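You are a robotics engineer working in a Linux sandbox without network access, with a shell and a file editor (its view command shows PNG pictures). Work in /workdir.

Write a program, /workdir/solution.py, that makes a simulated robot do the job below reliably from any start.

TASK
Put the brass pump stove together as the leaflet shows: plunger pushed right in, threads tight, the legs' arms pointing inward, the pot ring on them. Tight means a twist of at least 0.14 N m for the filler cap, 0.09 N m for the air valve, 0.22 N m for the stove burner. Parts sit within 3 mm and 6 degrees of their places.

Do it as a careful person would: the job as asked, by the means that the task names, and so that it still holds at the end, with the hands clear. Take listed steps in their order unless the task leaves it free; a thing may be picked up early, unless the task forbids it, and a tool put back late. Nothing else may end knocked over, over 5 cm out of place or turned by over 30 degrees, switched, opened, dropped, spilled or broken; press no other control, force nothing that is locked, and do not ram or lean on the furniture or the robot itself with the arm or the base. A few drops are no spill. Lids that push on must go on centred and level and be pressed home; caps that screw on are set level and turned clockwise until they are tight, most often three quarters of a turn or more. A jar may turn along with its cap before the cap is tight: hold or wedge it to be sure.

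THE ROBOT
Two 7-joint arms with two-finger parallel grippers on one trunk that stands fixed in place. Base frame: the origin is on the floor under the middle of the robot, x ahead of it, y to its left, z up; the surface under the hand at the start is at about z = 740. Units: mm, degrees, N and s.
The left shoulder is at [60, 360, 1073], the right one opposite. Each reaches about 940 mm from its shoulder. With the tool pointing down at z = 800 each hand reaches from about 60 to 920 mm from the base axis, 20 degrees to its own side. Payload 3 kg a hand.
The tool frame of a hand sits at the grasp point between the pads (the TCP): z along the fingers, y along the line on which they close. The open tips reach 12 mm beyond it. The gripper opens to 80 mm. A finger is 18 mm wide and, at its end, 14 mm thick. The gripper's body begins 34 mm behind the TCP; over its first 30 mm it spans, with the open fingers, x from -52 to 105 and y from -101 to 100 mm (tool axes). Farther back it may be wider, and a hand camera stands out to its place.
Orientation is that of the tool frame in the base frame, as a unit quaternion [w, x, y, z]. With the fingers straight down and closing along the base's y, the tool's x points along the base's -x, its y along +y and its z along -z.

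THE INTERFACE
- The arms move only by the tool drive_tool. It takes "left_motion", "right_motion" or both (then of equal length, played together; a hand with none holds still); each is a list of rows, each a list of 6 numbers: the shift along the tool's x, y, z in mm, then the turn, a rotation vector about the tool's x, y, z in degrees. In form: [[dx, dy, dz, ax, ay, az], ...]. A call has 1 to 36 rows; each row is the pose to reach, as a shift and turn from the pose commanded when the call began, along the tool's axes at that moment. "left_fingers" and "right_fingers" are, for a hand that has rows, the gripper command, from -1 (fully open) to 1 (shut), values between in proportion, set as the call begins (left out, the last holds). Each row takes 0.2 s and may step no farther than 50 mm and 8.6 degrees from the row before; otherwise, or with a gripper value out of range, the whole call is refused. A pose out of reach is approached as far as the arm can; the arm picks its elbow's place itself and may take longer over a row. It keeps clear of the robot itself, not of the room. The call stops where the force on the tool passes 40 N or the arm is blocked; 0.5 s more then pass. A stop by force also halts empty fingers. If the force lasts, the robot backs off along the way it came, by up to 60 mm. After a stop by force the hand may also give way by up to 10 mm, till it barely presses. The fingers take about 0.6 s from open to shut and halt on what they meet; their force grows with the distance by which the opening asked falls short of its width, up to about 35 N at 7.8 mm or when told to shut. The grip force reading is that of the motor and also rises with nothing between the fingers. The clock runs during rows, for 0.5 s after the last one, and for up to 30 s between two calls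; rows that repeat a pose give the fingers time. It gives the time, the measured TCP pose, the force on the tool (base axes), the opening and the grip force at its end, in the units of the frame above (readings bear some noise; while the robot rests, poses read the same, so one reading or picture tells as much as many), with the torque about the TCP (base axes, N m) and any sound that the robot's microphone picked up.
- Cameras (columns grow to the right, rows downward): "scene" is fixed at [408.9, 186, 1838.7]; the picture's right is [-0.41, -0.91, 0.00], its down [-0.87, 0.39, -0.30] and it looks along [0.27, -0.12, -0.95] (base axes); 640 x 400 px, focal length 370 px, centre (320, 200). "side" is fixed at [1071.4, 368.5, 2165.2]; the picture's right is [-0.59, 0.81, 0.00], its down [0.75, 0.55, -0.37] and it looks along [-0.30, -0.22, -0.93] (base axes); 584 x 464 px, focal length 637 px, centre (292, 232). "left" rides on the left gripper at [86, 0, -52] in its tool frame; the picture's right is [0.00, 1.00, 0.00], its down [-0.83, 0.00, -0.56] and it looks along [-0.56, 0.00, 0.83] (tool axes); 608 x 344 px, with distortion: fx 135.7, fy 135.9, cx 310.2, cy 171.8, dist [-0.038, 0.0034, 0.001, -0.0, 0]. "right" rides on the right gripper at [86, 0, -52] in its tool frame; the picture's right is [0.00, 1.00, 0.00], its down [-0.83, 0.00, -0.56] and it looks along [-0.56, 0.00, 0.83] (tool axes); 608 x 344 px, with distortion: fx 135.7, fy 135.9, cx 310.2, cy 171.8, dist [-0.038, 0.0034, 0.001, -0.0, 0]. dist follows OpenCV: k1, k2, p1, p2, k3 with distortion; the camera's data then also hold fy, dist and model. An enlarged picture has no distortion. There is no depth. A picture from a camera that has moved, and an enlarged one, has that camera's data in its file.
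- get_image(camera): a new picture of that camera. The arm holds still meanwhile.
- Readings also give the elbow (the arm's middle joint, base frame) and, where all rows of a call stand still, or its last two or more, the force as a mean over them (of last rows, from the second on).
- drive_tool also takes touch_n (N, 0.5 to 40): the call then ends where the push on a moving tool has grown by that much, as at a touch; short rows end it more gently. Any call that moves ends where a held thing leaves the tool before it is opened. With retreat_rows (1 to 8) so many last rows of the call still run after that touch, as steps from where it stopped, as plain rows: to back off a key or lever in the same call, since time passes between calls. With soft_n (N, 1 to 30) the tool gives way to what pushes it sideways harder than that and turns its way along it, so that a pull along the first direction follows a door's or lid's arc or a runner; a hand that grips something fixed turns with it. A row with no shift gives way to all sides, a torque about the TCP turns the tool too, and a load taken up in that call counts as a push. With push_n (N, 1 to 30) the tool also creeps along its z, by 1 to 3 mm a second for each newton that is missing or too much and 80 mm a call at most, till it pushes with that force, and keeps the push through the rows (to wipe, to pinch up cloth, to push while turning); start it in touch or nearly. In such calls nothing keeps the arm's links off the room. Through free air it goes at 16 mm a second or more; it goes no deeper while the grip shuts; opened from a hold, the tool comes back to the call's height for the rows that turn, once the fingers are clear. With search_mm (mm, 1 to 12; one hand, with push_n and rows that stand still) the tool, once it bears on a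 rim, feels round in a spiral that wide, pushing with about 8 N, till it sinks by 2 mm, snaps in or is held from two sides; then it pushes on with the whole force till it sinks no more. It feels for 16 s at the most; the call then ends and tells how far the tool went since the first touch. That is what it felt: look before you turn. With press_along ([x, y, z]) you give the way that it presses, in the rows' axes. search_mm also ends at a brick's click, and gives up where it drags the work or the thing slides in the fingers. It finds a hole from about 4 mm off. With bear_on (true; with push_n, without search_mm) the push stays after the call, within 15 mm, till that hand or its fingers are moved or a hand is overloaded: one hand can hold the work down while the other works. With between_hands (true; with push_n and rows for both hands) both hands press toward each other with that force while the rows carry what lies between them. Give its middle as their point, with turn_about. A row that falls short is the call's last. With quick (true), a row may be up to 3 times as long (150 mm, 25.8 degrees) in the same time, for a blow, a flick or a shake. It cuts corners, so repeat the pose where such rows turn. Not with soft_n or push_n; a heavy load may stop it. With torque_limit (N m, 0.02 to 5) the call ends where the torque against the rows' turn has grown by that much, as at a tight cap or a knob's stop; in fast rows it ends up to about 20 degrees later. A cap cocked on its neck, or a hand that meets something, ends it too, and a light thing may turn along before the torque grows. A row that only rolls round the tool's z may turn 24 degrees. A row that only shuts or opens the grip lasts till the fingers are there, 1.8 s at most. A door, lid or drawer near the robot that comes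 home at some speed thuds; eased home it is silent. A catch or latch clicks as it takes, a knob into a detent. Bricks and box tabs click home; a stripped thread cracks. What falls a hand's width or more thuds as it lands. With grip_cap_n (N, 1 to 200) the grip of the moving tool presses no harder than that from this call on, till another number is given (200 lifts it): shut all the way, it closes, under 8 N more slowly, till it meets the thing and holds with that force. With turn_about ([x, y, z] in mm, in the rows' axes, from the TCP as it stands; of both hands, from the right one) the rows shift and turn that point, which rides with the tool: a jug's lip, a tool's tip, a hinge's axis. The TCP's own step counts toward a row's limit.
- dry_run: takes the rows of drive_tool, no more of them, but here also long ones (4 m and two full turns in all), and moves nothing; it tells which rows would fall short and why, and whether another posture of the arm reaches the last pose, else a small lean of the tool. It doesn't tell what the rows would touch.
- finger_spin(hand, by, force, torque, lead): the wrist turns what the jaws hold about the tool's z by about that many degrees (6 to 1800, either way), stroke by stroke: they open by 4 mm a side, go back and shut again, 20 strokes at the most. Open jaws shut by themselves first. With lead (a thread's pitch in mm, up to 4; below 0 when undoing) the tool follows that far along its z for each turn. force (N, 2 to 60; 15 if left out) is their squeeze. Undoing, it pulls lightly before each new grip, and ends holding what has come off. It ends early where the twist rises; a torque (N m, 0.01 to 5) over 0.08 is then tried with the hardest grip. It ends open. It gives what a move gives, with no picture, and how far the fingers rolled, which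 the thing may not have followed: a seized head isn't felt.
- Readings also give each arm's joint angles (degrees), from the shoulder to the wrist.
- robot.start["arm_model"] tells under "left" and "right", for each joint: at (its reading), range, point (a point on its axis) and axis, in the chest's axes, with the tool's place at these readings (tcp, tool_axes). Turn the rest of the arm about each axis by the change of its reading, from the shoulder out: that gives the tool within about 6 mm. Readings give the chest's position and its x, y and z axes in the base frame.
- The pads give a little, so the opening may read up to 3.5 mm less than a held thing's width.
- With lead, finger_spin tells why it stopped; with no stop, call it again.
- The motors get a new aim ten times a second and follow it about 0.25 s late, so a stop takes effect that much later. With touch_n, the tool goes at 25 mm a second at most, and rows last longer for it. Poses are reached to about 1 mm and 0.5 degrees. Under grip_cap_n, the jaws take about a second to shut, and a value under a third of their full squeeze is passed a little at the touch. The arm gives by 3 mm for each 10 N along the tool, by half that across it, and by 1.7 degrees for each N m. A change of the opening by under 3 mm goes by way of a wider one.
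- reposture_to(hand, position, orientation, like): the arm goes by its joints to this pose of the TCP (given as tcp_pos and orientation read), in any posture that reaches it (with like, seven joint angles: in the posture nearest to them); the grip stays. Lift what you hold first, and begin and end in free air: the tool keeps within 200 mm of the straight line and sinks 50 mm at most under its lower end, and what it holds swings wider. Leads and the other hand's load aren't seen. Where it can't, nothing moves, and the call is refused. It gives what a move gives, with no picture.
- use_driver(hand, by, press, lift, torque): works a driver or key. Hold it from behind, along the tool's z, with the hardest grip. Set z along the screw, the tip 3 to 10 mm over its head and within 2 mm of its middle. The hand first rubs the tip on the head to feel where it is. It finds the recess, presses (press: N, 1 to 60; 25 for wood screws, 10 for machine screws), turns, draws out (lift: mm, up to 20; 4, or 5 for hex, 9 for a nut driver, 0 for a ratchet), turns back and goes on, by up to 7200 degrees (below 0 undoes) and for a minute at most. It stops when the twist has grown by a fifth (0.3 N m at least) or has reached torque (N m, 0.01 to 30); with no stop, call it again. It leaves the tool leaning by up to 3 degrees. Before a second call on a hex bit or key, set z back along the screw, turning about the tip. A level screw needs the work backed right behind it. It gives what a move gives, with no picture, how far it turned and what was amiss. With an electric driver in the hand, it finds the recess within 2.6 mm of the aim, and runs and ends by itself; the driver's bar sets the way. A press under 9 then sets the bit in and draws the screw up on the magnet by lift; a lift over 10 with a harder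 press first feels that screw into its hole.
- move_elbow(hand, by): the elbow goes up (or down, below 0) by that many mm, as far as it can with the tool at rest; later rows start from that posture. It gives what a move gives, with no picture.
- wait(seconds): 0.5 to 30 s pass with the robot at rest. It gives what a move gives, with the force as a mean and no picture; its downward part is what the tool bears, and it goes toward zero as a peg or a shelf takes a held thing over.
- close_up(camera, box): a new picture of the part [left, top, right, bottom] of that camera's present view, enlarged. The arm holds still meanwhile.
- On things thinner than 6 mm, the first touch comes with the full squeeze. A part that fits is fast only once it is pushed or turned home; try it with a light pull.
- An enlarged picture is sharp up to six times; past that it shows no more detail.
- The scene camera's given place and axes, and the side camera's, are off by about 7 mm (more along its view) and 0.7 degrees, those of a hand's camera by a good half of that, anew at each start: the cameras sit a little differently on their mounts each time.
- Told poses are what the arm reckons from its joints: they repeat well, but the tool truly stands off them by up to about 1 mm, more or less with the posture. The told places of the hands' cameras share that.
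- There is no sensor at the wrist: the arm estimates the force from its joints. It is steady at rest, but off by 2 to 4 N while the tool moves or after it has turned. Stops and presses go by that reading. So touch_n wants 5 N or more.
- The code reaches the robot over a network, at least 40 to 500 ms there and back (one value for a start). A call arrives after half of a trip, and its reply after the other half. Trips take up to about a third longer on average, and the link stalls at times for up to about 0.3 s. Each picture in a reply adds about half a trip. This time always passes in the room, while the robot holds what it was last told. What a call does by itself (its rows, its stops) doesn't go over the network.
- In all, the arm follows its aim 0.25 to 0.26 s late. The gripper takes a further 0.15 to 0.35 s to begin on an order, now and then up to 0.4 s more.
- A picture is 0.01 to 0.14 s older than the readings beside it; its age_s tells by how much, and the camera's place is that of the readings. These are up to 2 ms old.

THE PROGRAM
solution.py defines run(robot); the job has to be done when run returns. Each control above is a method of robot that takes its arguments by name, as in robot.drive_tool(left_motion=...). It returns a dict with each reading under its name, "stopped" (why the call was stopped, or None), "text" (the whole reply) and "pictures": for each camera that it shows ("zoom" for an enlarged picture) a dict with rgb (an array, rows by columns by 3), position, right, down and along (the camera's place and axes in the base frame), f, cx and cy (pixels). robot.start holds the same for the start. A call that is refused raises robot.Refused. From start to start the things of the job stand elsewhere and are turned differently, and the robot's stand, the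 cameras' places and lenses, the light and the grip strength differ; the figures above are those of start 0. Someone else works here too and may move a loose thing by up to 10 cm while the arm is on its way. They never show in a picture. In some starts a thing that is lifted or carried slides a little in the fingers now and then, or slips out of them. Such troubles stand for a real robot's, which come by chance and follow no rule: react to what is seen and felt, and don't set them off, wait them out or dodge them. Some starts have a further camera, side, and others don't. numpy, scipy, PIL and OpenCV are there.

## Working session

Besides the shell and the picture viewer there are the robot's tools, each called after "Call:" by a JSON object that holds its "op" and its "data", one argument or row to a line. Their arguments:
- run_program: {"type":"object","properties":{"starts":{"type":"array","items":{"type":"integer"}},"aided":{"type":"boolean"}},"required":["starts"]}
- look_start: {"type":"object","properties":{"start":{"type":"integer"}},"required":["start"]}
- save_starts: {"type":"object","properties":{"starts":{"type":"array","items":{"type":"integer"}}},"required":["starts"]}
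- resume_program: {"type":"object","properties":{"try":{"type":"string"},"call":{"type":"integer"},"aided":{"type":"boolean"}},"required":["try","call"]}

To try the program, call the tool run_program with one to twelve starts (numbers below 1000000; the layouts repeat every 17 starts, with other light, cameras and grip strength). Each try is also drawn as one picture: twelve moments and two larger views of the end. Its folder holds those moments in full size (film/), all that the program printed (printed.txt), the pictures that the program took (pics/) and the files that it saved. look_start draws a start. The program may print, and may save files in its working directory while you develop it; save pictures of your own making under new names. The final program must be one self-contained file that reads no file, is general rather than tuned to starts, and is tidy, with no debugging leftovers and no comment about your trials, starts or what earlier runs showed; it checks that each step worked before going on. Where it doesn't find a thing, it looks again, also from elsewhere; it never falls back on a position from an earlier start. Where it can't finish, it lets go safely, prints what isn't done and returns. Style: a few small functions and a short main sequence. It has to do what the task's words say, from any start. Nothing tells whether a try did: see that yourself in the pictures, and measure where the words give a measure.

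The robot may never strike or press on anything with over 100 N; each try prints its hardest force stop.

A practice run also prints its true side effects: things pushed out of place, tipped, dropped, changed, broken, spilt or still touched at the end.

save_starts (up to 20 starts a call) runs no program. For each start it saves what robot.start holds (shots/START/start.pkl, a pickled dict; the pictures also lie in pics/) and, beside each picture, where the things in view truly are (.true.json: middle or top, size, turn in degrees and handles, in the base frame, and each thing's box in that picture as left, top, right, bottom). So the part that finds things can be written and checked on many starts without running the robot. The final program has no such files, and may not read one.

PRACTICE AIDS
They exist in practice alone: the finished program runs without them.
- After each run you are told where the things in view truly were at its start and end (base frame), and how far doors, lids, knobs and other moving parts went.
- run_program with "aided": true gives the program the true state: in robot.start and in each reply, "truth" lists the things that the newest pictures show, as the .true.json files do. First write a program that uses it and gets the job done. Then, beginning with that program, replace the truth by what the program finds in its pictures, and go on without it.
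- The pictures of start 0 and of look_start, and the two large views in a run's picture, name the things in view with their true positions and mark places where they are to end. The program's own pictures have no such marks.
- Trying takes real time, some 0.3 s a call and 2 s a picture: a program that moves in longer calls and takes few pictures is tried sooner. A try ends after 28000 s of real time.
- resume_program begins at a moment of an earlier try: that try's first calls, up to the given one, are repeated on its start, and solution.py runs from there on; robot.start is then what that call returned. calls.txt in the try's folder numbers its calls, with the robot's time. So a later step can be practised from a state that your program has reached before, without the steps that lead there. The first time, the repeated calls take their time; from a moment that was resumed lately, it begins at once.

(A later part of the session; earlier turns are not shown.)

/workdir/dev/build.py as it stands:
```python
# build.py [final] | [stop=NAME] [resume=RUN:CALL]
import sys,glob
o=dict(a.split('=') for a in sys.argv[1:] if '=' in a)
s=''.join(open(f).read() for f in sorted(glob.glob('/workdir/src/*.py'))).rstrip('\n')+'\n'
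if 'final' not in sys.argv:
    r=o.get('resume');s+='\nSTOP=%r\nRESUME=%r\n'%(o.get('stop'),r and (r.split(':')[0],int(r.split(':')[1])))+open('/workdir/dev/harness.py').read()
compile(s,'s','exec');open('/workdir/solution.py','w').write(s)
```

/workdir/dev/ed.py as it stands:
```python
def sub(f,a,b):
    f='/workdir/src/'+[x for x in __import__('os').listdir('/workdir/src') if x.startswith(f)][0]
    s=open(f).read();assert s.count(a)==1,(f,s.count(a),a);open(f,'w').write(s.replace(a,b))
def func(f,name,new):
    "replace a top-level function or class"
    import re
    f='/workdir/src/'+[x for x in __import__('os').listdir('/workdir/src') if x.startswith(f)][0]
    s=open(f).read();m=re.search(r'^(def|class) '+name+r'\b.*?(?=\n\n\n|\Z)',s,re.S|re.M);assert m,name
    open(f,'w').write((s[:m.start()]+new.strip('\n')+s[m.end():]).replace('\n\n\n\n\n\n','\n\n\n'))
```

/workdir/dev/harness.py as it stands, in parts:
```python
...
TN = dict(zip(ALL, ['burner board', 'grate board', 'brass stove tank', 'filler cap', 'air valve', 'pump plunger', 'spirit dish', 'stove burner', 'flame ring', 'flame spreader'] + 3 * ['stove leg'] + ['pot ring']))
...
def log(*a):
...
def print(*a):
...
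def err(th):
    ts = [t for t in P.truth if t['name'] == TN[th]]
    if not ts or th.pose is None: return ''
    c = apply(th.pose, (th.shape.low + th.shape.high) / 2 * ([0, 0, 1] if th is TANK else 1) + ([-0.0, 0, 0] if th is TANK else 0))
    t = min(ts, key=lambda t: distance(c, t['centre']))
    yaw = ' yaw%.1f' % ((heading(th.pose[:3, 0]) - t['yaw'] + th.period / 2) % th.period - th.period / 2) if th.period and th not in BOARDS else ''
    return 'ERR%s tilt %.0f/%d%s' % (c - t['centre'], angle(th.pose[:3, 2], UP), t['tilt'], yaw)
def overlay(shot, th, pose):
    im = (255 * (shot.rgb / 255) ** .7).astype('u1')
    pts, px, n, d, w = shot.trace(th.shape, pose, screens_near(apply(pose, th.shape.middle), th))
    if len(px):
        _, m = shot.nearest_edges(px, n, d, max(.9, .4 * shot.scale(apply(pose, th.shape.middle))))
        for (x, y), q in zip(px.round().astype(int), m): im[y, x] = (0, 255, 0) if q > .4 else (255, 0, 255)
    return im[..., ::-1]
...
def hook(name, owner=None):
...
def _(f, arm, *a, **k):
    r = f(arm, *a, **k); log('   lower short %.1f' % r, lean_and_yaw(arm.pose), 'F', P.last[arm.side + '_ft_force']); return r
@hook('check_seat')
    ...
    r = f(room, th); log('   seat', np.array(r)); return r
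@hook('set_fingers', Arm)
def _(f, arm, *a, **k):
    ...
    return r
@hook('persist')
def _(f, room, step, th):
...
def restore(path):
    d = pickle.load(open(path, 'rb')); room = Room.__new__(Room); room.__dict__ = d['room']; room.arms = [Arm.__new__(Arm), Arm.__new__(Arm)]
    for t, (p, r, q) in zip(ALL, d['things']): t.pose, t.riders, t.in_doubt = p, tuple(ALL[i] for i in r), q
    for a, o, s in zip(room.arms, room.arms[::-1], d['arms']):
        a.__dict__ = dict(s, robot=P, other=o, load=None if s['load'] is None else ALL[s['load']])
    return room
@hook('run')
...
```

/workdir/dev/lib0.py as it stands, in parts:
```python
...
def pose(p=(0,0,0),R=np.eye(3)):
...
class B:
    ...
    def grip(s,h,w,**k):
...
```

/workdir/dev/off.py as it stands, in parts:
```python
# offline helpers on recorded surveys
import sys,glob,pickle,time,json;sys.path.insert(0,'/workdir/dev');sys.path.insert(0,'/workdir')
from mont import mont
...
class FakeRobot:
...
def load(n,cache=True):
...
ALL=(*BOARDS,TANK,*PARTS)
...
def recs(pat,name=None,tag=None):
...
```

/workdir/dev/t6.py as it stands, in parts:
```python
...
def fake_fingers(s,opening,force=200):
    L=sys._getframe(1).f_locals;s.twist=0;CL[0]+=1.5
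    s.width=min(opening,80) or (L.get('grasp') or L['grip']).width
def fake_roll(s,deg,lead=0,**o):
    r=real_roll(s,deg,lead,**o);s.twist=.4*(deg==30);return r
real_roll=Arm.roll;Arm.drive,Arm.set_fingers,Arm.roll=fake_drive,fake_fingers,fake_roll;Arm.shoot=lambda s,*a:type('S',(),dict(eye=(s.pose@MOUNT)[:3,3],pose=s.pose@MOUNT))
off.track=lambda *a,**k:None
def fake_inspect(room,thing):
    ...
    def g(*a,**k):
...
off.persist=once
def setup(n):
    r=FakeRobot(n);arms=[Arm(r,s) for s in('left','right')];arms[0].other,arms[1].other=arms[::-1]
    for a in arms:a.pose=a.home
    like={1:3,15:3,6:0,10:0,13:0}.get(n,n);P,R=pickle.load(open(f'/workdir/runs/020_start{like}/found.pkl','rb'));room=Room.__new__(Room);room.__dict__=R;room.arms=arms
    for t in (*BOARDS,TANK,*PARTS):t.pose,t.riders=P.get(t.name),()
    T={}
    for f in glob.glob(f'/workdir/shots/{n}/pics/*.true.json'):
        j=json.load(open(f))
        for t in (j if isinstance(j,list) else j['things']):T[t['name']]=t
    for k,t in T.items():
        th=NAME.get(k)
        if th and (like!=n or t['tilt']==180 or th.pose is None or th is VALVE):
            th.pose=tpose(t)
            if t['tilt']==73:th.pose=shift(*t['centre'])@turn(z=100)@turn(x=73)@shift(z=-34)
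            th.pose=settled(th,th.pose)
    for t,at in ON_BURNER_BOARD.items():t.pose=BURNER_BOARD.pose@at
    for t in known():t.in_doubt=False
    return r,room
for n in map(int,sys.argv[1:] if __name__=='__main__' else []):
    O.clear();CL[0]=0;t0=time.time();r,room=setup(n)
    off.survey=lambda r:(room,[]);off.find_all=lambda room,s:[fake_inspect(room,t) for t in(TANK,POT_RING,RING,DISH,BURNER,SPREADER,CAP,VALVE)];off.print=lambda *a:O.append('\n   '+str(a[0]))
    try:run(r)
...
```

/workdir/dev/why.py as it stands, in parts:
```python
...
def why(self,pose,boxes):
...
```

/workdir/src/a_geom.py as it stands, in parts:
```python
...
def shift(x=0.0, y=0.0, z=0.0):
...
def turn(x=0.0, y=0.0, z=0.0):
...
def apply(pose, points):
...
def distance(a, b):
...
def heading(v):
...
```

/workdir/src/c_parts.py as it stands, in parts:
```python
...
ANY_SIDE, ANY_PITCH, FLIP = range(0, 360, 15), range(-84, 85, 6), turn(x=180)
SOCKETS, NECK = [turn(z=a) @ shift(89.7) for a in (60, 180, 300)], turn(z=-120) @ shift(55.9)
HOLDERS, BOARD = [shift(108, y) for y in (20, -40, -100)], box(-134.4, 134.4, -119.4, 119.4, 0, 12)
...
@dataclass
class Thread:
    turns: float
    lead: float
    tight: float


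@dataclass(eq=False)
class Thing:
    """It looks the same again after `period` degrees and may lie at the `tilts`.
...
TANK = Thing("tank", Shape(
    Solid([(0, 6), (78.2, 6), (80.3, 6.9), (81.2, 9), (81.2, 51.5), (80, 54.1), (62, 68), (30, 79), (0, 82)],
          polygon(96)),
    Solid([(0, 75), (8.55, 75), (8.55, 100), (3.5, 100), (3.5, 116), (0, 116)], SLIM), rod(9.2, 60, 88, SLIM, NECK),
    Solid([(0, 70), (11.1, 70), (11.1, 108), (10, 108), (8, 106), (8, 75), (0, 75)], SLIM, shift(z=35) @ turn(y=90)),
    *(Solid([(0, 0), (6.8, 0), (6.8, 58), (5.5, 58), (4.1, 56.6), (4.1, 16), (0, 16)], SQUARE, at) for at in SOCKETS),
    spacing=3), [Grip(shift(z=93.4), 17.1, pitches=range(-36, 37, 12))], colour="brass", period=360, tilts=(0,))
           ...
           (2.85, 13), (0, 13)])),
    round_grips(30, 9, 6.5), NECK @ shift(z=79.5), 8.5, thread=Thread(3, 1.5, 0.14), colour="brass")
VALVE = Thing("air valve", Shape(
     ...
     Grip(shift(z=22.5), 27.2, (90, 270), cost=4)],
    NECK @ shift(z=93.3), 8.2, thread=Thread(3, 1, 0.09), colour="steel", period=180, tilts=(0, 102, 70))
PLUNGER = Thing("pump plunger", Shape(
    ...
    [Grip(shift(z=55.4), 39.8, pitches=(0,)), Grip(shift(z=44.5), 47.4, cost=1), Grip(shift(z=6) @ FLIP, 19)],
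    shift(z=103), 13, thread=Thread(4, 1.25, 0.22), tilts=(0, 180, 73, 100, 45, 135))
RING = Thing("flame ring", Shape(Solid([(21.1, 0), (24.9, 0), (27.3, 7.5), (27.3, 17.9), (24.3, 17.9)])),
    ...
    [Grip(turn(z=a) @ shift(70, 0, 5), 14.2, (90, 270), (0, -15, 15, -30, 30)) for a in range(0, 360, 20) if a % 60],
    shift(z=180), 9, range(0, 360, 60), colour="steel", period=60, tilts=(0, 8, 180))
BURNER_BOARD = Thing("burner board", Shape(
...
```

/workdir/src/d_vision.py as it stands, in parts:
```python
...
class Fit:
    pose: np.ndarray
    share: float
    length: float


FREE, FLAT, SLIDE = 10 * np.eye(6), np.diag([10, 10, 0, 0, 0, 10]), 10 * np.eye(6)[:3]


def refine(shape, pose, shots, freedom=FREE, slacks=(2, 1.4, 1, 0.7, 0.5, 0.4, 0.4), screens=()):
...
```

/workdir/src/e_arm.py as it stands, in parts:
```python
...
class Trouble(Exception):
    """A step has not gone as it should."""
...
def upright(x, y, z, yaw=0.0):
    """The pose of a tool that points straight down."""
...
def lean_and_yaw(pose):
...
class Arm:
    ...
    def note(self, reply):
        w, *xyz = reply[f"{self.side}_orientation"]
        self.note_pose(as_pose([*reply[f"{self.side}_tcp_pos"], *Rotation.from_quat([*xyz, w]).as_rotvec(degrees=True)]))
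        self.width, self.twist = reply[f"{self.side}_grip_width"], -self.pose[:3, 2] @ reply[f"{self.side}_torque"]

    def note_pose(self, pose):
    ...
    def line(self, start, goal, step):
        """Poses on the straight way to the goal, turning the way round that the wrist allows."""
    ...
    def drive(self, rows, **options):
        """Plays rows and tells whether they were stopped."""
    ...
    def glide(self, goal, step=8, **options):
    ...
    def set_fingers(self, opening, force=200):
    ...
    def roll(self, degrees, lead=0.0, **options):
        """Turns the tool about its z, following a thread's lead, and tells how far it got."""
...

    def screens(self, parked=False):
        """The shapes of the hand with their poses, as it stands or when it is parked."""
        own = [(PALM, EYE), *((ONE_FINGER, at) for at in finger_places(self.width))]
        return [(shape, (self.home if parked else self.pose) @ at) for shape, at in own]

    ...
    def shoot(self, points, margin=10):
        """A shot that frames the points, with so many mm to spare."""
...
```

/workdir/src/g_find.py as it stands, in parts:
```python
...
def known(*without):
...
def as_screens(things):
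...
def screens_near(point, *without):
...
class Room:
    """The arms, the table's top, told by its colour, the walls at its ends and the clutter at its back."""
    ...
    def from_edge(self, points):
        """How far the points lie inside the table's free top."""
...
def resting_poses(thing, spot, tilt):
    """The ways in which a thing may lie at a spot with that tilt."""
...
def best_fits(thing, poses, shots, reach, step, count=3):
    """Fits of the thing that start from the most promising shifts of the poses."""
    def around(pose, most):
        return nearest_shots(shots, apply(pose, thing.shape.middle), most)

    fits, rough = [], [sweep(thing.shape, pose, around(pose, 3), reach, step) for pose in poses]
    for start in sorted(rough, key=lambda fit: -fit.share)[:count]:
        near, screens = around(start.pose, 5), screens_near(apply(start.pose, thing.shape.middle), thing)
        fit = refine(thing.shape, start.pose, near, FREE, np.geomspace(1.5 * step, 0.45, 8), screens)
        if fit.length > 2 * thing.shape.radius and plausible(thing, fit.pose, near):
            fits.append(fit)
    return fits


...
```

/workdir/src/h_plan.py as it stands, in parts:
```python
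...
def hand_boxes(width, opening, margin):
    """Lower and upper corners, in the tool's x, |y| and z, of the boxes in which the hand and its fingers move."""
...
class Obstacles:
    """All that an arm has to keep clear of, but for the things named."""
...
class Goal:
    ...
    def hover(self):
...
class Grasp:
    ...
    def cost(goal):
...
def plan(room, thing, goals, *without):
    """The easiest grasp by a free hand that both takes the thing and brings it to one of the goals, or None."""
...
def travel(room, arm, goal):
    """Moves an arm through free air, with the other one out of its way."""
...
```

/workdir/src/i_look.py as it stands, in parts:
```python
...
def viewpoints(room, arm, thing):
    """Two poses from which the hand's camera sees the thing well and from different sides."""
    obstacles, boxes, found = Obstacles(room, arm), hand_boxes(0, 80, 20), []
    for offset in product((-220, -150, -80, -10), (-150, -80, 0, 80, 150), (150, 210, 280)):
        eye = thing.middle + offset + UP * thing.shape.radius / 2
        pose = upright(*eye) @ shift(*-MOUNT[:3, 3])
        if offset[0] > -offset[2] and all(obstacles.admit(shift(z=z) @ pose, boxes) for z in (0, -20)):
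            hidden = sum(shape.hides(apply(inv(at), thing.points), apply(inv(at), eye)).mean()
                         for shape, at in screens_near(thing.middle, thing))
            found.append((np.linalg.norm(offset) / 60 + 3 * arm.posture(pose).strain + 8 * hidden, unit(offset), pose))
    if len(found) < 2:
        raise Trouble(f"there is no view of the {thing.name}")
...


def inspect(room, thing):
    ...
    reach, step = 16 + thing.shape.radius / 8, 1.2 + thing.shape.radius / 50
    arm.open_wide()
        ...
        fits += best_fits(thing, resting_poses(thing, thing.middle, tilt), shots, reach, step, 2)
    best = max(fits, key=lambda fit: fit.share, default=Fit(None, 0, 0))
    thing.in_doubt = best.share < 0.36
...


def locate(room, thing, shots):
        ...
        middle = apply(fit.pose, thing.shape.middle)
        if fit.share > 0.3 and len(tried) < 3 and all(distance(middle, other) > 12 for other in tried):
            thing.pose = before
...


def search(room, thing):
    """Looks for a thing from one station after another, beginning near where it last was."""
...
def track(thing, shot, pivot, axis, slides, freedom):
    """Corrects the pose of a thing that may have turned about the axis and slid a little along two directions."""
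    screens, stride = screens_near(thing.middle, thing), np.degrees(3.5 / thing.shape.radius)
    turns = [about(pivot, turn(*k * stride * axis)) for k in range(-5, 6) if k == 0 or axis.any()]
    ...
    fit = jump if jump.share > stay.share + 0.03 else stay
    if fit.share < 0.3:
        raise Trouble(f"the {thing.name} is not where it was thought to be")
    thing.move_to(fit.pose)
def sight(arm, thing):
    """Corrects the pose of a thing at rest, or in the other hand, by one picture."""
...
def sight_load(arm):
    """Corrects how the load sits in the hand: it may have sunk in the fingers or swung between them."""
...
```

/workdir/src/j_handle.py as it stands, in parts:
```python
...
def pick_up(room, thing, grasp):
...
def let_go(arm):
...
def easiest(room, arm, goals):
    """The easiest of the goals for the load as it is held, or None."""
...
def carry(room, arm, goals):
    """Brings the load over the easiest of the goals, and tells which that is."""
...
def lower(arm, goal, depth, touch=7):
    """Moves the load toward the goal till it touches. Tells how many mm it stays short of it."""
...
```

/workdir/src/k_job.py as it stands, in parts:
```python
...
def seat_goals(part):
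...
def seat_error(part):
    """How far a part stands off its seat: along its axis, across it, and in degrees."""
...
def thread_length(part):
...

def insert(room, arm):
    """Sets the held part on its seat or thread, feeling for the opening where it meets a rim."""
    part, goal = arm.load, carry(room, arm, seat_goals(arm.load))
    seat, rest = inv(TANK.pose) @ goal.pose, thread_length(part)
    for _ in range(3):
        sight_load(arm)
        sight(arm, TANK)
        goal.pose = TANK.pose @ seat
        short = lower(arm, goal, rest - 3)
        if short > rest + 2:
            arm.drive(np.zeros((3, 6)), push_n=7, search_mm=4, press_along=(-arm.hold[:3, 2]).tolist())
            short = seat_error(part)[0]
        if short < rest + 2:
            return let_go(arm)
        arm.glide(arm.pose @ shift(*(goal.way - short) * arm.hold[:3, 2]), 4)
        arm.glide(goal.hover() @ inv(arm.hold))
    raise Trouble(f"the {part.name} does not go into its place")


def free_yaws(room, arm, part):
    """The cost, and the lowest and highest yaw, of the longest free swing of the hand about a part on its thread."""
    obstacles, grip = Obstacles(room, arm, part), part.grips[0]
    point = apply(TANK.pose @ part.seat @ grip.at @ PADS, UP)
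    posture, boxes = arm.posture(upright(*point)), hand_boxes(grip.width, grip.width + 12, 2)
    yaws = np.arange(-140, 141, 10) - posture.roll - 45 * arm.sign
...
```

```bash
cd /workdir; cat > /tmp/e6.py <<'EOF'
import sys;sys.path.insert(0,'/workdir/dev')
from ed import *
sub('c','shift(89.7) for a in (60, 180, 300)], turn(z=-120) @ shift(55.9)','shift(90) for a in (60, 180, 300)], turn(z=-120) @ shift(56.1)')
sub('c','[(0, 6), (78.2, 6), (80.3, 6.9), (81.2, 9), (81.2, 51.5), (80, 54.1), (62, 68), (30, 79), (0, 82)]','[(0, 9.6), (78.4, 9.6), (80.5, 10.5), (81.4, 12.6), (81.4, 52.9), (79.6, 55.6), (62, 69.4), (30, 79), (0, 82)]')
sub('c','rod(9.2, 60, 88, SLIM, NECK)','rod(9.6, 60, 88, SLIM, NECK)')
sub('c','(11.1, 70), (11.1, 108)','(11.9, 70), (11.9, 108)')
sub('c','(6.8, 58), (5.5, 58), (4.1, 56.6), (4.1, 16)','(6.8, 58), (5.5, 58), (3.6, 56.6), (3.6, 16)')
sub('c','''class Thread:
    turns: float
    lead: float
    tight: float
''','''class Thread:
    """Its turns, its lead, the twist that is tight, the opening that clears the part, and the degrees still to go."""
    turns: float
    lead: float
    tight: float
    opening: float
    to_go: float = 0
''')
sub('c','Thread(3, 1.5, 0.14)','Thread(3, 1.5, 0.14, 40)');sub('c','Thread(3, 1, 0.09)','Thread(3, 1, 0.09, 36)');sub('c','Thread(4, 1.25, 0.22)','Thread(4, 1.25, 0.22, 56)')
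sub('d','''    share: float
    length: float
''','''    share: float
    length: float

    @property
    def merit(self):
        return (self.share - 0.25) * self.length
''')
func('g','screens_near','''def screens_near(thing, pose):
    """The things that may hide some of a thing at that pose."""
    return as_screens(other for other in known(thing, *BOARDS) if distance(other.middle, apply(pose, thing.shape.middle))
                      < 2 * other.shape.radius + thing.shape.radius + 30)''')
sub('g','screens_near(apply(start.pose, thing.shape.middle), thing)','screens_near(thing, start.pose)')
sub('i','for shape, at in screens_near(thing.middle, thing))','for shape, at in screens_near(thing, thing.pose))')
sub('i','screens_near(thing.middle, thing), np','screens_near(thing, thing.pose), np')
sub('i','best = max(fits, key=lambda fit: fit.share,','best = max(fits, key=lambda fit: fit.merit,')
sub('i','''        if fit.share > 0.3 and len(tried) < 3 and all(distance(middle, other) > 12 for other in tried):''',
'''        fresh = all(distance(middle, other) > 12 for other in tried)
        if fit.share > 0.3 and len(tried) < 3 and fresh and room.from_edge([middle]) > 4:''')
sub('i','    if fit.share < 0.3:\n        raise','    if fit.share < 0.26:\n        raise')
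sub('e','''        self.width, self.twist = reply[f"{self.side}_grip_width"], -self.pose[:3, 2] @ reply[f"{self.side}_torque"]
''','''        self.width = reply[f"{self.side}_grip_width"]
''')
sub('e','''    def screens(self, parked''','''    def twist(self):
        """The mean torque against a clockwise turn of the tool, at rest."""
        torques = [self.robot.wait(seconds=0.5)[f"{self.side}_torque"] for _ in range(3)]
        return -self.pose[:3, 2] @ np.mean(torques, axis=0)

    def screens(self, parked''')
sub('k','hand_boxes(grip.width, grip.width + 12, 2)','hand_boxes(grip.width, part.thread.opening, 2)')
func('k','screw','''def stroke(arm, part, degrees):
    """Grips, turns and opens again. Tells how far the hand turned and, at the thread's end, with what twist."""
    thread, final = part.thread, part.thread.to_go < 20
    arm.set_fingers(0, 22 if part is VALVE else 200)
    # Bearing down on the burner keeps the tank from turning along.
    turned = arm.roll(degrees, thread.lead, **({"push_n": 10} if final and part is BURNER else {}))
    thread.to_go -= turned
    # Only a tight valve pries the fingers apart.
    felt = arm.width > part.grips[0].width + 2 if part is VALVE else final
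    held = felt and arm.twist()
    arm.set_fingers(thread.opening)
    return turned, felt and held - arm.twist()


def is_tight(part, twists):
    """Whether the last twists show a tight thread. The valve's twist also bears on the cap that it sits in."""
    if part is VALVE:
        return twists[-1] > 1.2 * CAP.thread.tight
    return min(twists[-2:]) > 1.1 * part.thread.tight or part is CAP and np.mean(twists[-4:]) > 0.1


def screw(room, part):
    """Turns a part clockwise, stroke by stroke, till it is tight."""
    thread, period = part.thread, part.period or 1
    (_, low, high), arm = min(((free_yaws(room, arm, part), arm) for arm in room.arms), key=lambda pair: pair[0])
    if high - low < period + 25:
        raise Trouble(f"there is no room to turn the {part.name}")
    yaw, twists = high - (high - heading(part.pose[:3, 0])) % period, [0] * 4

    def on_part():
        rise = max(thread.to_go, 0) / 360 * thread.lead
        return upright(*apply(TANK.pose @ part.seat @ part.grips[0].at @ PADS, rise * UP), yaw)

    arm.set_fingers(thread.opening)
    travel(room, arm, shift(z=STAND_OFF) @ on_part())
    sight(arm, TANK)
    arm.glide(shift(z=22) @ on_part(), 5)
    arm.glide(on_part(), 3, touch_n=14)
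    while not is_tight(part, twists):
        if len(twists) > 30:
            raise Trouble(f"the {part.name} does not get tight")
        if yaw - low < 20:
            back = (high - yaw) // period * period
            yaw += back
            arm.roll(-back)
        sight(arm, TANK)
        arm.glide(on_part())
        turned, twist = stroke(arm, part, min(yaw - low, max(thread.to_go, 20)))
        yaw, twists = yaw - turned, [*twists, twist]
    part.pose = shift(*(TANK.pose @ part.seat)[:3, 3]) @ turn(z=yaw)
    let_go(arm)''')
func('k','insert','''def insert(room, arm):
    """Sets the held part on its seat or thread, feeling for the opening where it meets a rim."""
    part, rest = arm.load, thread_length(arm.load)
    for _ in range(3):
        if part is PLUNGER:
            travel(room, arm, TANK.pose @ shift(-70, 0, 160) @ inv(TANK.pose @ part.seat) @ arm.pose)
            sight(arm, TANK)
        goal = carry(room, arm, seat_goals(part))
        seat = inv(TANK.pose) @ goal.pose
        sight_load(arm)
        if part is not PLUNGER:
            sight(arm, TANK)
        goal.pose = TANK.pose @ seat
        short = lower(arm, goal, rest - 3)
        if short > rest + 2:
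            arm.drive(np.zeros((3, 6)), push_n=7, search_mm=4, press_along=(-arm.hold[:3, 2]).tolist())
            short = seat_error(part)[0]
        if short < rest + 2:
            if part.thread:
                part.thread.to_go = 360 * part.thread.turns
            return let_go(arm)
        arm.glide(arm.pose @ shift(*(goal.way - short) * arm.hold[:3, 2]), 4)
    raise Trouble(f"the {part.name} does not go into its place")'''.replace("TANK.pose @ shift(-70, 0, 160) @ inv(TANK.pose @ part.seat) @ arm.pose","TANK.pose @ upright(30, 0, 190, 180)"))
EOF
python /tmp/e6.py; python - <<'EOF'
import re
f='/workdir/dev/harness.py';s=open(f).read()
a=s.index("@hook('set_fingers', Arm)");b=s.index("@hook('persist')")
s=s[:a]+'''@hook('stroke')
def _(f, arm, th, deg):
    r = f(arm, th, deg)
    if th.thread.to_go < 10 or r[1]:
        if P.truth: arm.shoot(TANK.points)
        log('   togo %.0f twist %.2f' % (th.thread.to_go, r[1]), [t['yaw'] for t in P.truth if t['name'] in (TN[TANK], TN[th], TN[CAP])])
    return r
'''+s[b:]
s=s.replace("(th.shape.low + th.shape.high) / 2 * ([0, 0, 1] if th is TANK else 1) + ([-0.0, 0, 0] if th is TANK else 0)","(th.shape.low + th.shape.high) / 2").replace("screens_near(apply(pose, th.shape.middle), th)","screens_near(th, pose)")
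open(f,'w').write(s)
f='/workdir/dev/t6.py';s=open(f).read()
s=s.replace("s.twist=0;","").replace("(L.get('grasp') or L['grip']).width","(L.get('grasp') or L['part'].grips[0]).width").replace("s.twist=.4*(deg==30);","").replace("off.track=","off.is_tight=lambda p,t:p.thread.to_go<-10;Arm.twist=lambda s:0\noff.track=")
open(f,'w').write(s)
EOF
cat > dev/lg.py <<'EOF'
# lg.py RUN [from [to]] : compact log; unremarkable sights are left out unless -a
import sys,re,glob
A=[a for a in sys.argv[1:] if a[0]!='-'];lo=int(A[1]) if len(A)>1 else 0;hi=int(A[2]) if len(A)>2 else 1e9
for f in sorted(glob.glob(f'/workdir/runs/{A[0]}/log.txt')):
  print('==',f[14:-8]);out=''
  for l in open(f):
    m=re.match(r'#(\d+) (\d+)s (.*)',l)
    if not m:out+='\n'+l.rstrip();continue
    n,t,r=int(m[1]),m[2],re.sub(r'\s+',' ',m[3]).replace('[ ','[').replace(' ]',']').strip()
    if not lo<=n<=hi:continue
    r=re.sub(r'-?0\.(?=[ \]])','0',r)
    for w in('filler ','air ','pump ','spirit ','flame '):r=r.replace(w,'')
    r=re.sub(r'stop stopped in row (\d+) \(\w+ hand\): the force on the tool changed.*',r'touch\1',r)
    if '-a' not in sys.argv:
        e=re.search(r'ERR\[(.*?)\] tilt (\d+)/(\d+)',r);sh=re.search(r'sh ([\d./]+)',r);d=re.search(r' d \[(.*?)\] \[(.*?)\]',r)
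        big=lambda s:max(abs(float(x)) for x in s.split())
        if sh and 'False' not in r and max(map(float,sh[1].split('/')))>(.42 if 'inspect' in r else .36) and not(e and(big(e[1])>1.7 or abs(int(e[2])-int(e[3]))>2)) and not(d and(big(d[1])>1.7 or big(d[2])>3)):continue
        if r.startswith(('width','touch')):continue
        if r.startswith('seat'):r='seat'+r[5:]
        r=re.sub(r' F \[.*','',r);r=re.sub(r' at \[.*?\]','',r);r=re.sub(r'(lower short \S+) .*',r'\1',r).replace('lower short ','low')
        r=re.sub(r'take (.*?) (l|r)\w+ \[(\S+) (\S+) (\S+)\] open(\d+) cost.*',lambda m:'take %s %s^%.0f'%(m[1],m[2].upper(),(float(m[3])**2+float(m[4])**2)**.5),r)
    if r.startswith(('STEP','END')):out+=f'\n#{n} {t}s '+re.sub(r'STEP (fit_part )?','',r if 'END' in r else r.split(' cpu')[0]).upper()
    elif len(r)>45 or '-a' in sys.argv or r[:2]=='!!':out+=f'\n  #{n} '+r
    else:out+='; '+r
  print(out.strip('\n'))
EOF
cat > /tmp/w.py <<'EOF'
import sys;sys.path.insert(0,'/workdir/dev')
from off import *
for d in recs('021*','pot ring'):
    th=POT_RING;th.pose=d['before'];reach, step = 16 + th.shape.radius / 8, 1.2 + th.shape.radius / 50
    for tilt in th.tilts:
        print(tilt,[(round(f.share,2),round(f.length),round(f.merit),round(heading(f.pose[:3,0])%60)) for f in best_fits(th,resting_poses(th,th.middle,tilt),d['shots'],reach,step,2)],[t['yaw']%60 for t in d['truth'] if t['name']=='pot ring'])
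EOF
OMP_NUM_THREADS=1 python /tmp/w.py | sed 's/np.float64//g'; python dev/build.py resume=021_start1:189
```

```text
0 [((0.65), 2596, 1035, 22), ((0.59), 2619, 893, 35)] [21.0]
8 [((0.64), 2629, 1015, 21), ((0.61), 2590, 933, 19)] [21.0]
180 [((0.69), 2222, 968, 45), ((0.69), 2218, 969, 36)] [21.0]
0 [((0.64), 2609, 1010, 30), ((0.6), 2610, 925, 35)] [30.0]
8 [((0.64), 2601, 1008, 29), ((0.64), 2595, 1006, 30)] [30.0]
180 [((0.68), 2217, 946, 44), ((0.68), 2221, 945, 37)] [30.0]
```

```bash
cd /workdir; sed -i 's/period=60, tilts=(0, 8, 180)/period=60, tilts=(0, 8)/' src/c_parts.py; sed -i "s/^    return room/    for a in room.arms: a.__dict__.pop('twist', 0)\n    return room/" dev/harness.py; python dev/build.py resume=021_start1:189
```

```text
(no output)
```

Call:
{"op": "resume_program", "data": {
  "try": "021_start1",
  "call": 189,
  "aided": true
}}

```text
start 1: the program ran to its end; ended at 929 s after 349 calls; force stops 0; side effects: hall door is still touched; ps leg0 is still touched; picture: runs/023_start1/film.png
truly, at the start (base frame, mm): brass stove tank middle [776.0, 99.0, 798.0], turned -108.0 degrees; pump plunger middle [661.0, -214.0, 773.0], turned -173.0 degrees; spirit dish middle [645.0, 367.0, 758.0], turned 142.0 degrees; flame ring middle [742.0, -172.0, 761.0], turned 92.0 degrees; flame spreader middle [827.0, -113.0, 760.0], turned -28.0 degrees; stove leg middle [831.0, -168.0, 838.0], turned 7.0 degrees; stove leg middle [838.0, -228.0, 838.0], turned 7.0 degrees; stove leg middle [845.0, -288.0, 838.0], turned 7.0 degrees; pot ring middle [777.0, 392.0, 768.0], turned -99.0 degrees; filler cap middle [572.0, 357.0, 751.0], turned 50.0 degrees; air valve middle [754.0, 504.0, 766.0], turned -10.0 degrees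; stove burner middle [644.0, -312.0, 786.0], turned 111.0 degrees; burner board middle [754.0, -198.0, 761.0], turned -83.0 degrees; grate board middle [732.0, 399.0, 752.0], turned -99.0 degrees
truly, at the end (base frame, mm): brass stove tank middle [657.0, 55.0, 798.0], turned -92.0 degrees; pump plunger middle [655.0, -23.0, 775.0], turned 178.0 degrees; spirit dish middle [657.0, 60.0, 846.0], turned 140.0 degrees; flame ring middle [658.0, 60.0, 898.0], turned 121.0 degrees; flame spreader middle [658.0, 60.0, 911.0], turned 105.0 degrees; stove leg middle [463.0, -214.0, 977.0], turned -9.0 degrees; stove leg middle [838.0, -228.0, 838.0], turned 7.0 degrees; stove leg middle [845.0, -288.0, 838.0], turned 7.0 degrees; pot ring middle [777.0, 392.0, 768.0], turned -99.0 degrees; filler cap middle [610.0, 90.0, 830.0], turned 19.0 degrees; air valve middle [610.0, 90.0, 847.0], turned -31.0 degrees; stove burner middle [658.0, 60.0, 877.0], turned 129.0 degrees; burner board middle [754.0, -198.0, 761.0], turned -83.0 degrees
Trouble: there is no free way for the right arm.
Trouble: the right arm was stopped on its way.
Trouble: the right arm was stopped on its way.
Trouble: the leg 1 does not go into its place.
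Trouble: the right arm was stopped on its way.
Trouble: the right arm was stopped on its way.
Trouble: the right arm was stopped on its way.
Trouble: the right arm was stopped on its way.
Traceback (most recent call last):
  File "solution.py", line 1710, in _
    if RESUME: assemble(restore('/workdir/runs/%s/ck%d.pkl' % RESUME))
               ~~~~~~~~^^^^^^^^^^^^^^^^^^^^^^^^^^^^^^^^^^^^^^^^^^^^^^^
  File "solution.py", line 1591, in assemble
    travel(room, arm, arm.home)
    ~~~~~~^^^^^^^^^^^^^^^^^^^^^
  File "solution.py", line 1013, in travel
    raise Trouble(f"the {arm.side} arm was stopped on its way")
<run_path>.Trouble: the right arm was stopped on its way
```

```bash
cd /workdir; python dev/lg.py '023*'
```

```text
== 023_start1
#189 301s VALVE; take valve L^0; low3.3; seat[3.2 0.1 0.5]; togo 1 twist 0.00 [-91.0, 20.0, -30.0]; togo -18 twist 0.38 [-91.0, 20.0, -31.0]
  #264 check_seat valve sh 0.31/0.75 d [0 0 0.2] [-0.4 0.1 19.5] ERR[-0.8 -0.1 0.3] tilt 0/0 yaw0.4; seat[0.2 0.1 0.4]
#264 407s PLUNGER; take burner R^0; low0.4; take plunger R^0; low66.3
  #295 stop stopped in row 3 (right hand): it sank and bears again, or is held from two
  #295 search time_s: 481.0 left_tcp_pos: [400.6, 320.8, 1080.7] left_orientation: [-0.001, 0.001, 1.0, -0.001] left_ft_force: [-0.4, -0.2, 1.2] left_mean force: [-0.36, -0.12, 1.13] left_torque: [0.05, -0.03, 0.06] left_grip_width: 80.1 left_finger_force: 0.0 left_joint angles: [-24.6, -42.6, 27.6, 151.7, 19.8,; seat[0.6 0.6 1.2]
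#300 485s DISH; take dish L^0; low0.1; seat[-0.5 0.8 0.3]
#317 519s BURNER; take burner R^0; low4.8; seat[4.6 1. 0.6]; togo -0 twist 0.00 [-91.0, 20.0, 156.0]; togo -20 twist 0.21 [-91.0, 20.0, 137.0]; togo -39 twist 0.41 [-91.0, 20.0, 131.0]; togo -58 twist 0.12 [-91.0, 19.0, 131.0]; togo -78 twist 0.03 [-91.0, 19.0, 130.0]; togo -97 twist 0.21 [-91.0, 19.0, 130.0]; togo -117 twist 0.33 [-92.0, 19.0, 129.0]; togo -136 twist 0.34 [-92.0, 19.0, 129.0]; seat[0.3 0.1 0.2]
#465 725s RING; take ring R^0; low-0.2; seat[-0.1 0.7 0.4]
#481 753s SPREADER; take spreader R^24
  #484 sight spreader sh 0.52/0.52 d [1.1 -1. 0] [0 0 0] ERR[1. -2.2 0.5] tilt 0/0
  #487 !! Trouble: there is no free way for the right arm.
  #488 stop stopped in row 23 (right hand): the arm was blocked; the commanded pose is
  #488 !! Trouble: the right arm was stopped on its way.
  #489 stop stopped in row 4 (right hand): the arm was blocked (forearm on something ou
  #489 !! Trouble: the right arm was stopped on its way.; low0.2; seat[-0.8 1.4 1.]
#505 807s LEG 1; take leg 1 R^14; low7.9
  #517 search time_s: 852.2 left_tcp_pos: [401.1, 320.1, 1080.2] left_orientation: [0.002, 0.0, 1.0, -0.003] left_ft_force: [-0.2, 0.5, 0.7] left_mean force: [-0.33, 0.75, 0.87] left_torque: [0.16, 0.02, 0.19] left_grip_width: 79.8 left_finger_force: 0.2 left_joint angles: [-12.8, -39.6, 17.5, 152.4, 12.4, 66.2,; low7.7
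  #524 search time_s: 883.8 left_tcp_pos: [401.0, 320.1, 1080.3] left_orientation: [0.002, 0.0, 1.0, -0.003] left_ft_force: [0.6, 0.5, 1.1] left_mean force: [0.43, 0.35, 1.46] left_torque: [0.02, -0.08, 0.05] left_grip_width: 79.8 left_finger_force: 0.0 left_joint angles: [-12.8, -39.6, 17.5, 152.4, 12.4, 66.2, -; low7.3
  #531 search time_s: 915.6 left_tcp_pos: [401.1, 320.1, 1080.3] left_orientation: [0.002, 0.0, 1.0, -0.003] left_ft_force: [0.4, -0.2, -0.4] left_mean force: [0.78, -0.08, 1.7] left_torque: [0.23, -0.18, -0.02] left_grip_width: 79.8 left_finger_force: 0.0 left_joint angles: [-12.8, -39.6, 17.4, 152.4, 12.4, 66.2
  #532 !! Trouble: the leg 1 does not go into its place.
  #533 stop stopped in row 17 (right hand): the arm was blocked (forearm on something o
  #533 !! Trouble: the right arm was stopped on its way.
  #534 stop stopped in row 4 (right hand): the arm was blocked (forearm on something ou
  #534 !! Trouble: the right arm was stopped on its way.
  #535 stop stopped in row 4 (right hand): the arm was blocked (forearm on something ou
  #535 !! Trouble: the right arm was stopped on its way.
  #536 stop stopped in row 4 (right hand): the arm was blocked (forearm on something ou
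  #536 !! Trouble: the right arm was stopped on its way.
  #538 stop stopped in row 4 (right hand): the arm was blocked (forearm on something ou
  #538 !! Traceback (most recent call last):
  File "solution.py", line 1710, in _
    if RESUME: assemble(restore('/workdir/runs/%s/ck%d.pkl' % RESUME))
               ~~~~~~~~^^^^^^^^^^^^^^^^^^^^^^^^^^^^^^^^^^^^^^^^^^^^^^^
  File "solution.py", line 1591, in assemble
    travel(room, arm, arm.home)
    ~~~~~~^^^^^^^^^^^^^^^^^^^^^
  File "solution.py", line 1013, in travel
    raise Trouble(f"the {arm.side} arm was stopped on its way")
<run_path>.Trouble: the right arm was stopped on its way

#538 929s END CPU31 REAL612
```

```bash
cd /workdir; ls runs/023_start1/film | tail -3; ls runs/023_start1/v05*; python mont.py v/a.png 2 1 runs/023_start1/v0514.jpg runs/023_start1/v0513.jpg runs/023_start1/v0508.jpg $(ls runs/023_start1/film/*.png | tail -1); sed -n '515,519p' runs/023_start1/calls.txt | cut -c1-200; grep -n "^#51[3-7]" runs/023_start1/log.txt | cut -c1-160
```

```text
09_762s.png
10_852s.png
11_929s.png
runs/023_start1/v0504.jpg
runs/023_start1/v0505.jpg
runs/023_start1/v0508.jpg
runs/023_start1/v0513.jpg
runs/023_start1/v0514.jpg
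runs/023_start1/v0520.jpg
runs/023_start1/v0521.jpg
runs/023_start1/v0527.jpg
runs/023_start1/v0528.jpg
515 827.6 s drive_tool
516 835.0 s drive_tool
517 852.2 s drive_tool
518 854.8 s drive_tool
519 856.9 s drive_tool
123:#513 825s    sight_load leg 1 sh 0.68/0.68 d [ 0.4  0.6 -0.2] [ 0. -0.  0.] ERR[-0.2 -1.1 -0.1] tilt 0/0 yaw0.2
124:#514 825s    sight tank sh 0.74/0.74 d [ 0.4 -0.9  0. ] [-0.  -0.   0.2] ERR[ 0.4 -1.5  0. ] tilt 0/0 yaw0.4
125:#516 835s    stop stopped in row 34 (right hand): the force on the tool changed by as much as
126:#516 835s    lower short 7.9 [ -6.4 -10.1 -31.5] F [0.2, -0.9, -0.9]
127:#517 852s    search time_s: 852.2 left_tcp_pos: [401.1, 320.1, 1080.2] left_orientation: [0.002, 0.0, 1.0, -0.003] left_ft_force: [-0.2, 0.5, 0.7] left_mean
```

View /workdir/v/a.png

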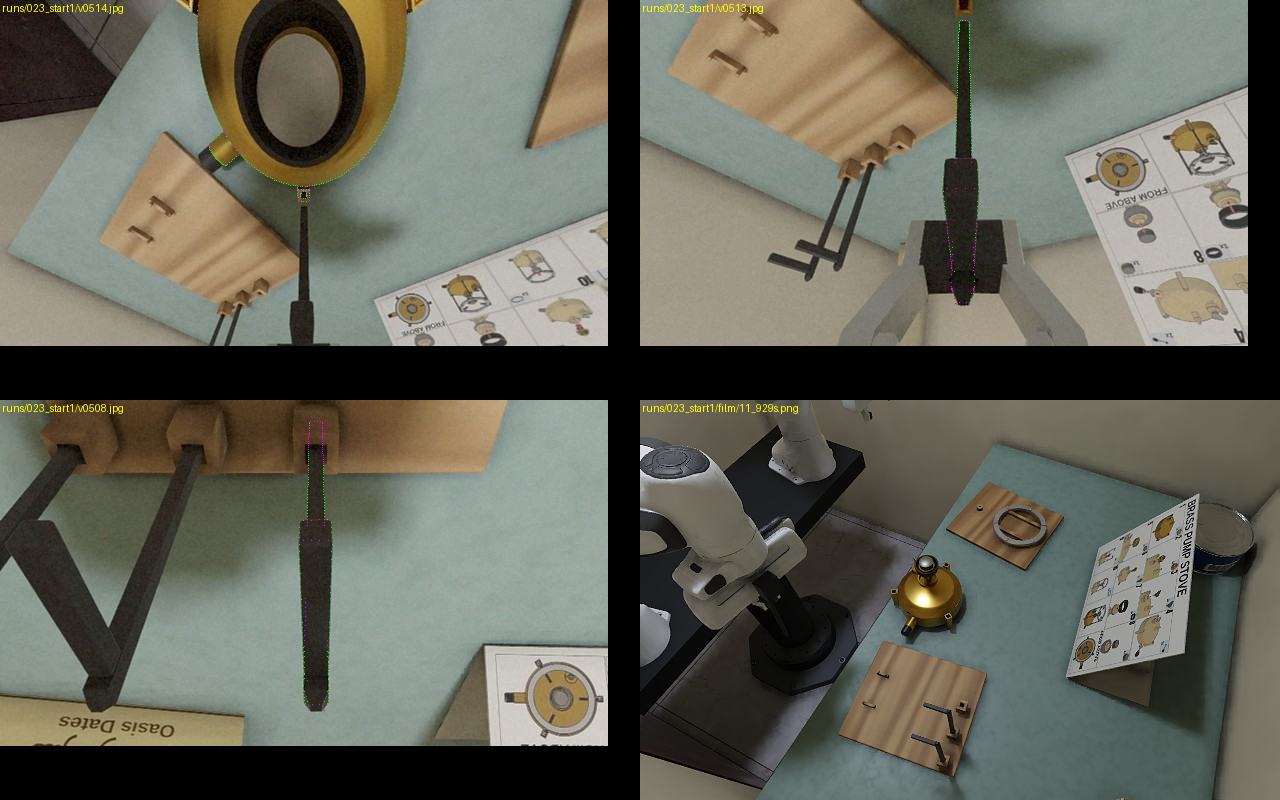

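```bash
cd /workdir; grep -n "togo" runs/023_start1/log.txt | sed -n 3,5p | cut -c1-40; cat > solution.py <<'EOF'
import numpy as np
def run(robot):
    h='right' if robot.start['right_tcp_pos'][0]>500 else 'left';print(h,robot.start[h+'_joint angles'],robot.start[h+'_elbow'],robot.start[h+'_tcp_pos'])
    def W():
        R=[robot.wait(seconds=.5) for _ in range(3)];return np.array([np.mean([r[h+'_torque'][2] for r in R]),R[-1][h+'_ft_force'][2]])
    D=lambda rows,**k:robot.drive_tool(**{h+'_motion':rows},**k)
    def fingers(w):D([[0]*6],**{h+'_fingers':1-w/40},grip_cap_n=200)
    def roll(a,n,**k):return D([[0,0,0,0,0,a*(k+1)/n] for k in range(n)],**k)
    def Y():
        r=robot.close_up(camera=h,box=[150,60,470,241]);p=r['pictures']['zoom']
        return '%.2f'%np.degrees(np.arctan2(*p['right'][1::-1])),[t['yaw'] for t in r['truth'] if t['name'] in('stove burner','brass stove tank')]
    roll(-100,6)
    for a,k in [(8,{})]*4+[(5,{})]*5+[(10,dict(push_n=10))]*2+[(5,{})]*3:
        fingers(0);r=roll(a,3,**k);m=W();y=Y();fingers(56);m-=W();print(a,len(k),m.round(2),*y,*Y(),r[h+'_finger_force'],r[h+'_tcp_pos'][2])
EOF
```

```text
74:#376 630s    togo -0 twist 0.00 [-91.
76:#388 643s    togo -20 twist 0.21 [-91
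78:#400 655s    togo -39 twist 0.41 [-91
```

Call:
{"op": "resume_program", "data": {
  "try": "023_start1",
  "call": 376,
  "aided": true
}}

```text
start 1: the program ran to its end; ended at 789 s after 155 calls; force stops 0; side effects: none; picture: runs/024_start1/film.png
truly, at the start (base frame, mm): brass stove tank middle [776.0, 99.0, 798.0], turned -108.0 degrees; pump plunger middle [661.0, -214.0, 773.0], turned -173.0 degrees; spirit dish middle [645.0, 367.0, 758.0], turned 142.0 degrees; flame ring middle [742.0, -172.0, 761.0], turned 92.0 degrees; flame spreader middle [827.0, -113.0, 760.0], turned -28.0 degrees; stove leg middle [831.0, -168.0, 838.0], turned 7.0 degrees; stove leg middle [838.0, -228.0, 838.0], turned 7.0 degrees; stove leg middle [845.0, -288.0, 838.0], turned 7.0 degrees; pot ring middle [777.0, 392.0, 768.0], turned -99.0 degrees; filler cap middle [572.0, 357.0, 751.0], turned 50.0 degrees; air valve middle [754.0, 504.0, 766.0], turned -10.0 degrees; stove burner middle [644.0, -312.0, 786.0], turned 111.0 degrees; burner board middle [754.0, -198.0, 761.0], turned -83.0 degrees; grate board middle [732.0, 399.0, 752.0], turned -99.0 degrees
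truly, at the end (base frame, mm): brass stove tank middle [657.0, 55.0, 798.0], turned -92.0 degrees; pump plunger middle [655.0, -23.0, 775.0], turned 178.0 degrees; spirit dish middle [657.0, 60.0, 846.0], turned 140.0 degrees; flame ring middle [742.0, -172.0, 761.0], turned 92.0 degrees; flame spreader middle [827.0, -113.0, 760.0], turned -28.0 degrees; stove leg middle [831.0, -168.0, 838.0], turned 7.0 degrees; stove leg middle [838.0, -228.0, 838.0], turned 7.0 degrees; stove leg middle [845.0, -288.0, 838.0], turned 7.0 degrees; pot ring middle [777.0, 392.0, 768.0], turned -99.0 degrees; filler cap middle [610.0, 90.0, 830.0], turned 19.0 degrees; air valve middle [610.0, 90.0, 847.0], turned -31.0 degrees; stove burner middle [658.0, 61.0, 877.0], turned 127.0 degrees; burner board middle [754.0, -198.0, 761.0], turned -83.0 degrees; grate board middle [732.0, 399.0, 752.0], turned -99.0 degrees
right [8.8, 49.5, 36.7, 78.8, -31.0, 61.7, -129.1] [332.0, -268.0, 1228.1] [657.8, 60.5, 902.1]
8 0 [-0.02  0.2 ] -4.30 [-91.0, 149.0] -4.30 [-91.0, 149.0] 23.8 902.0
8 0 [0.23 0.8 ] -12.19 [-91.0, 141.0] -12.20 [-91.0, 141.0] 24.1 902.0
8 0 [0.27 0.3 ] -19.78 [-91.0, 134.0] -20.29 [-91.0, 134.0] 23.6 902.0
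8 0 [0.15 0.6 ] -27.91 [-91.0, 134.0] -28.41 [-91.0, 134.0] 24.2 901.9
5 0 [0.08 0.3 ] -33.10 [-91.0, 133.0] -33.11 [-91.0, 133.0] 23.0 901.9
5 0 [0.21 0.2 ] -38.05 [-91.0, 132.0] -38.07 [-91.0, 132.0] 24.1 901.9
5 0 [0.41 0.4 ] -42.91 [-91.0, 130.0] -43.43 [-91.0, 130.0] 23.7 901.9
5 0 [0.29 0.6 ] -47.83 [-91.0, 130.0] -48.34 [-91.0, 130.0] 24.0 901.9
5 0 [0.26 1.4 ] -52.85 [-91.0, 129.0] -53.34 [-91.0, 129.0] 24.1 901.8
10 1 [ 0.34 12.9 ] -62.83 [-91.0, 129.0] -62.83 [-91.0, 129.0] 23.2 901.6
10 1 [ 0.23 11.1 ] -72.75 [-92.0, 128.0] -72.76 [-92.0, 128.0] 23.9 901.2
5 0 [ 0.32 10.6 ] -77.96 [-92.0, 127.0] -77.98 [-92.0, 127.0] 23.9 901.2
5 0 [ 0.15 10.6 ] -82.79 [-92.0, 127.0] -82.84 [-92.0, 127.0] 23.7 901.2
5 0 [0.29 9.5 ] -87.72 [-92.0, 127.0] -87.66 [-92.0, 127.0] 23.3 901.2
```

```bash
cd /workdir
python - <<'EOF'
f='/workdir/dev/t6.py';s=open(f).read()
s=s.replace("def setup(n):\n",'''def from_ck(name):
    d=pickle.load(open('/workdir/runs/%s/ck%s.pkl'%tuple(name.split(':')),'rb'));room=Room.__new__(Room);room.__dict__=d['room'];r=FakeRobot(0);room.arms=[Arm(r,s) for s in('left','right')]
    for t,(p,k,q) in zip(ALL,d['things']):t.pose,t.riders,t.in_doubt=p,tuple(ALL[i] for i in k),q
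    for a,o,s in zip(room.arms,room.arms[::-1],d['arms']):a.other=o;a.pose,a.width,a.mount=s['pose'],s['width'],s['mount']
    return r,room
def setup(n):
    if ':' in str(n):return from_ck(n)
    n=int(n)
''').replace("for n in map(int,sys.argv[1:] if __name__=='__main__' else []):","for n in sys.argv[1:] if __name__=='__main__' else []:").replace("SPREADER,CAP,VALVE)]","SPREADER,CAP,VALVE) if ':' not in n]").replace("Arm.twist=lambda s:0","Arm.twist=Arm.raise_elbow=lambda s:0")
open(f,'w').write(s)
EOF
cat > /tmp/w.py <<'EOF'
import sys;sys.path.insert(0,'/workdir/dev')
from why import *
r,room=setup('023_start1:481');g=plan(room,SPREADER,seat_goals(SPREADER));SPREADER.pose=shift(1.1,-1)@SPREADER.pose;pick_up(room,SPREADER,g);a=g.arm;ob=Obstacles(room,a,SPREADER);print(g.opening,lean_and_yaw(a.pose))
goal=easiest(room,a,seat_goals(SPREADER)).hover()@inv(a.hold);print(lean_and_yaw(goal))
for p in(a.pose,goal):print([(z,why(ob,shift(z=z)@p,hand_boxes(a.width,a.width,1))) for z in range(0,240,30)])
print([why(ob,q,hand_boxes(a.width,a.width,1)) for q in a.line(shift(z=150)@a.pose,goal,20)])
EOF
OMP_NUM_THREADS=1 python /tmp/w.py
```

```text
48.0 [-12.08 -20.74 -30.23]
[ 23.35   5.56 103.41]
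[(0, ''), (30, ''), (60, 'box3:1'), (90, ''), (120, ''), (150, ''), (180, ''), (210, '')]
[(0, ''), (30, ''), (60, ''), (90, ''), (120, ''), (150, ''), (180, ''), (210, '')]
['', '', '', '', '', '', '', '', '', '', '', '', '', '', '', '', '', '', '', '', '', '', '', '', '', '']
```

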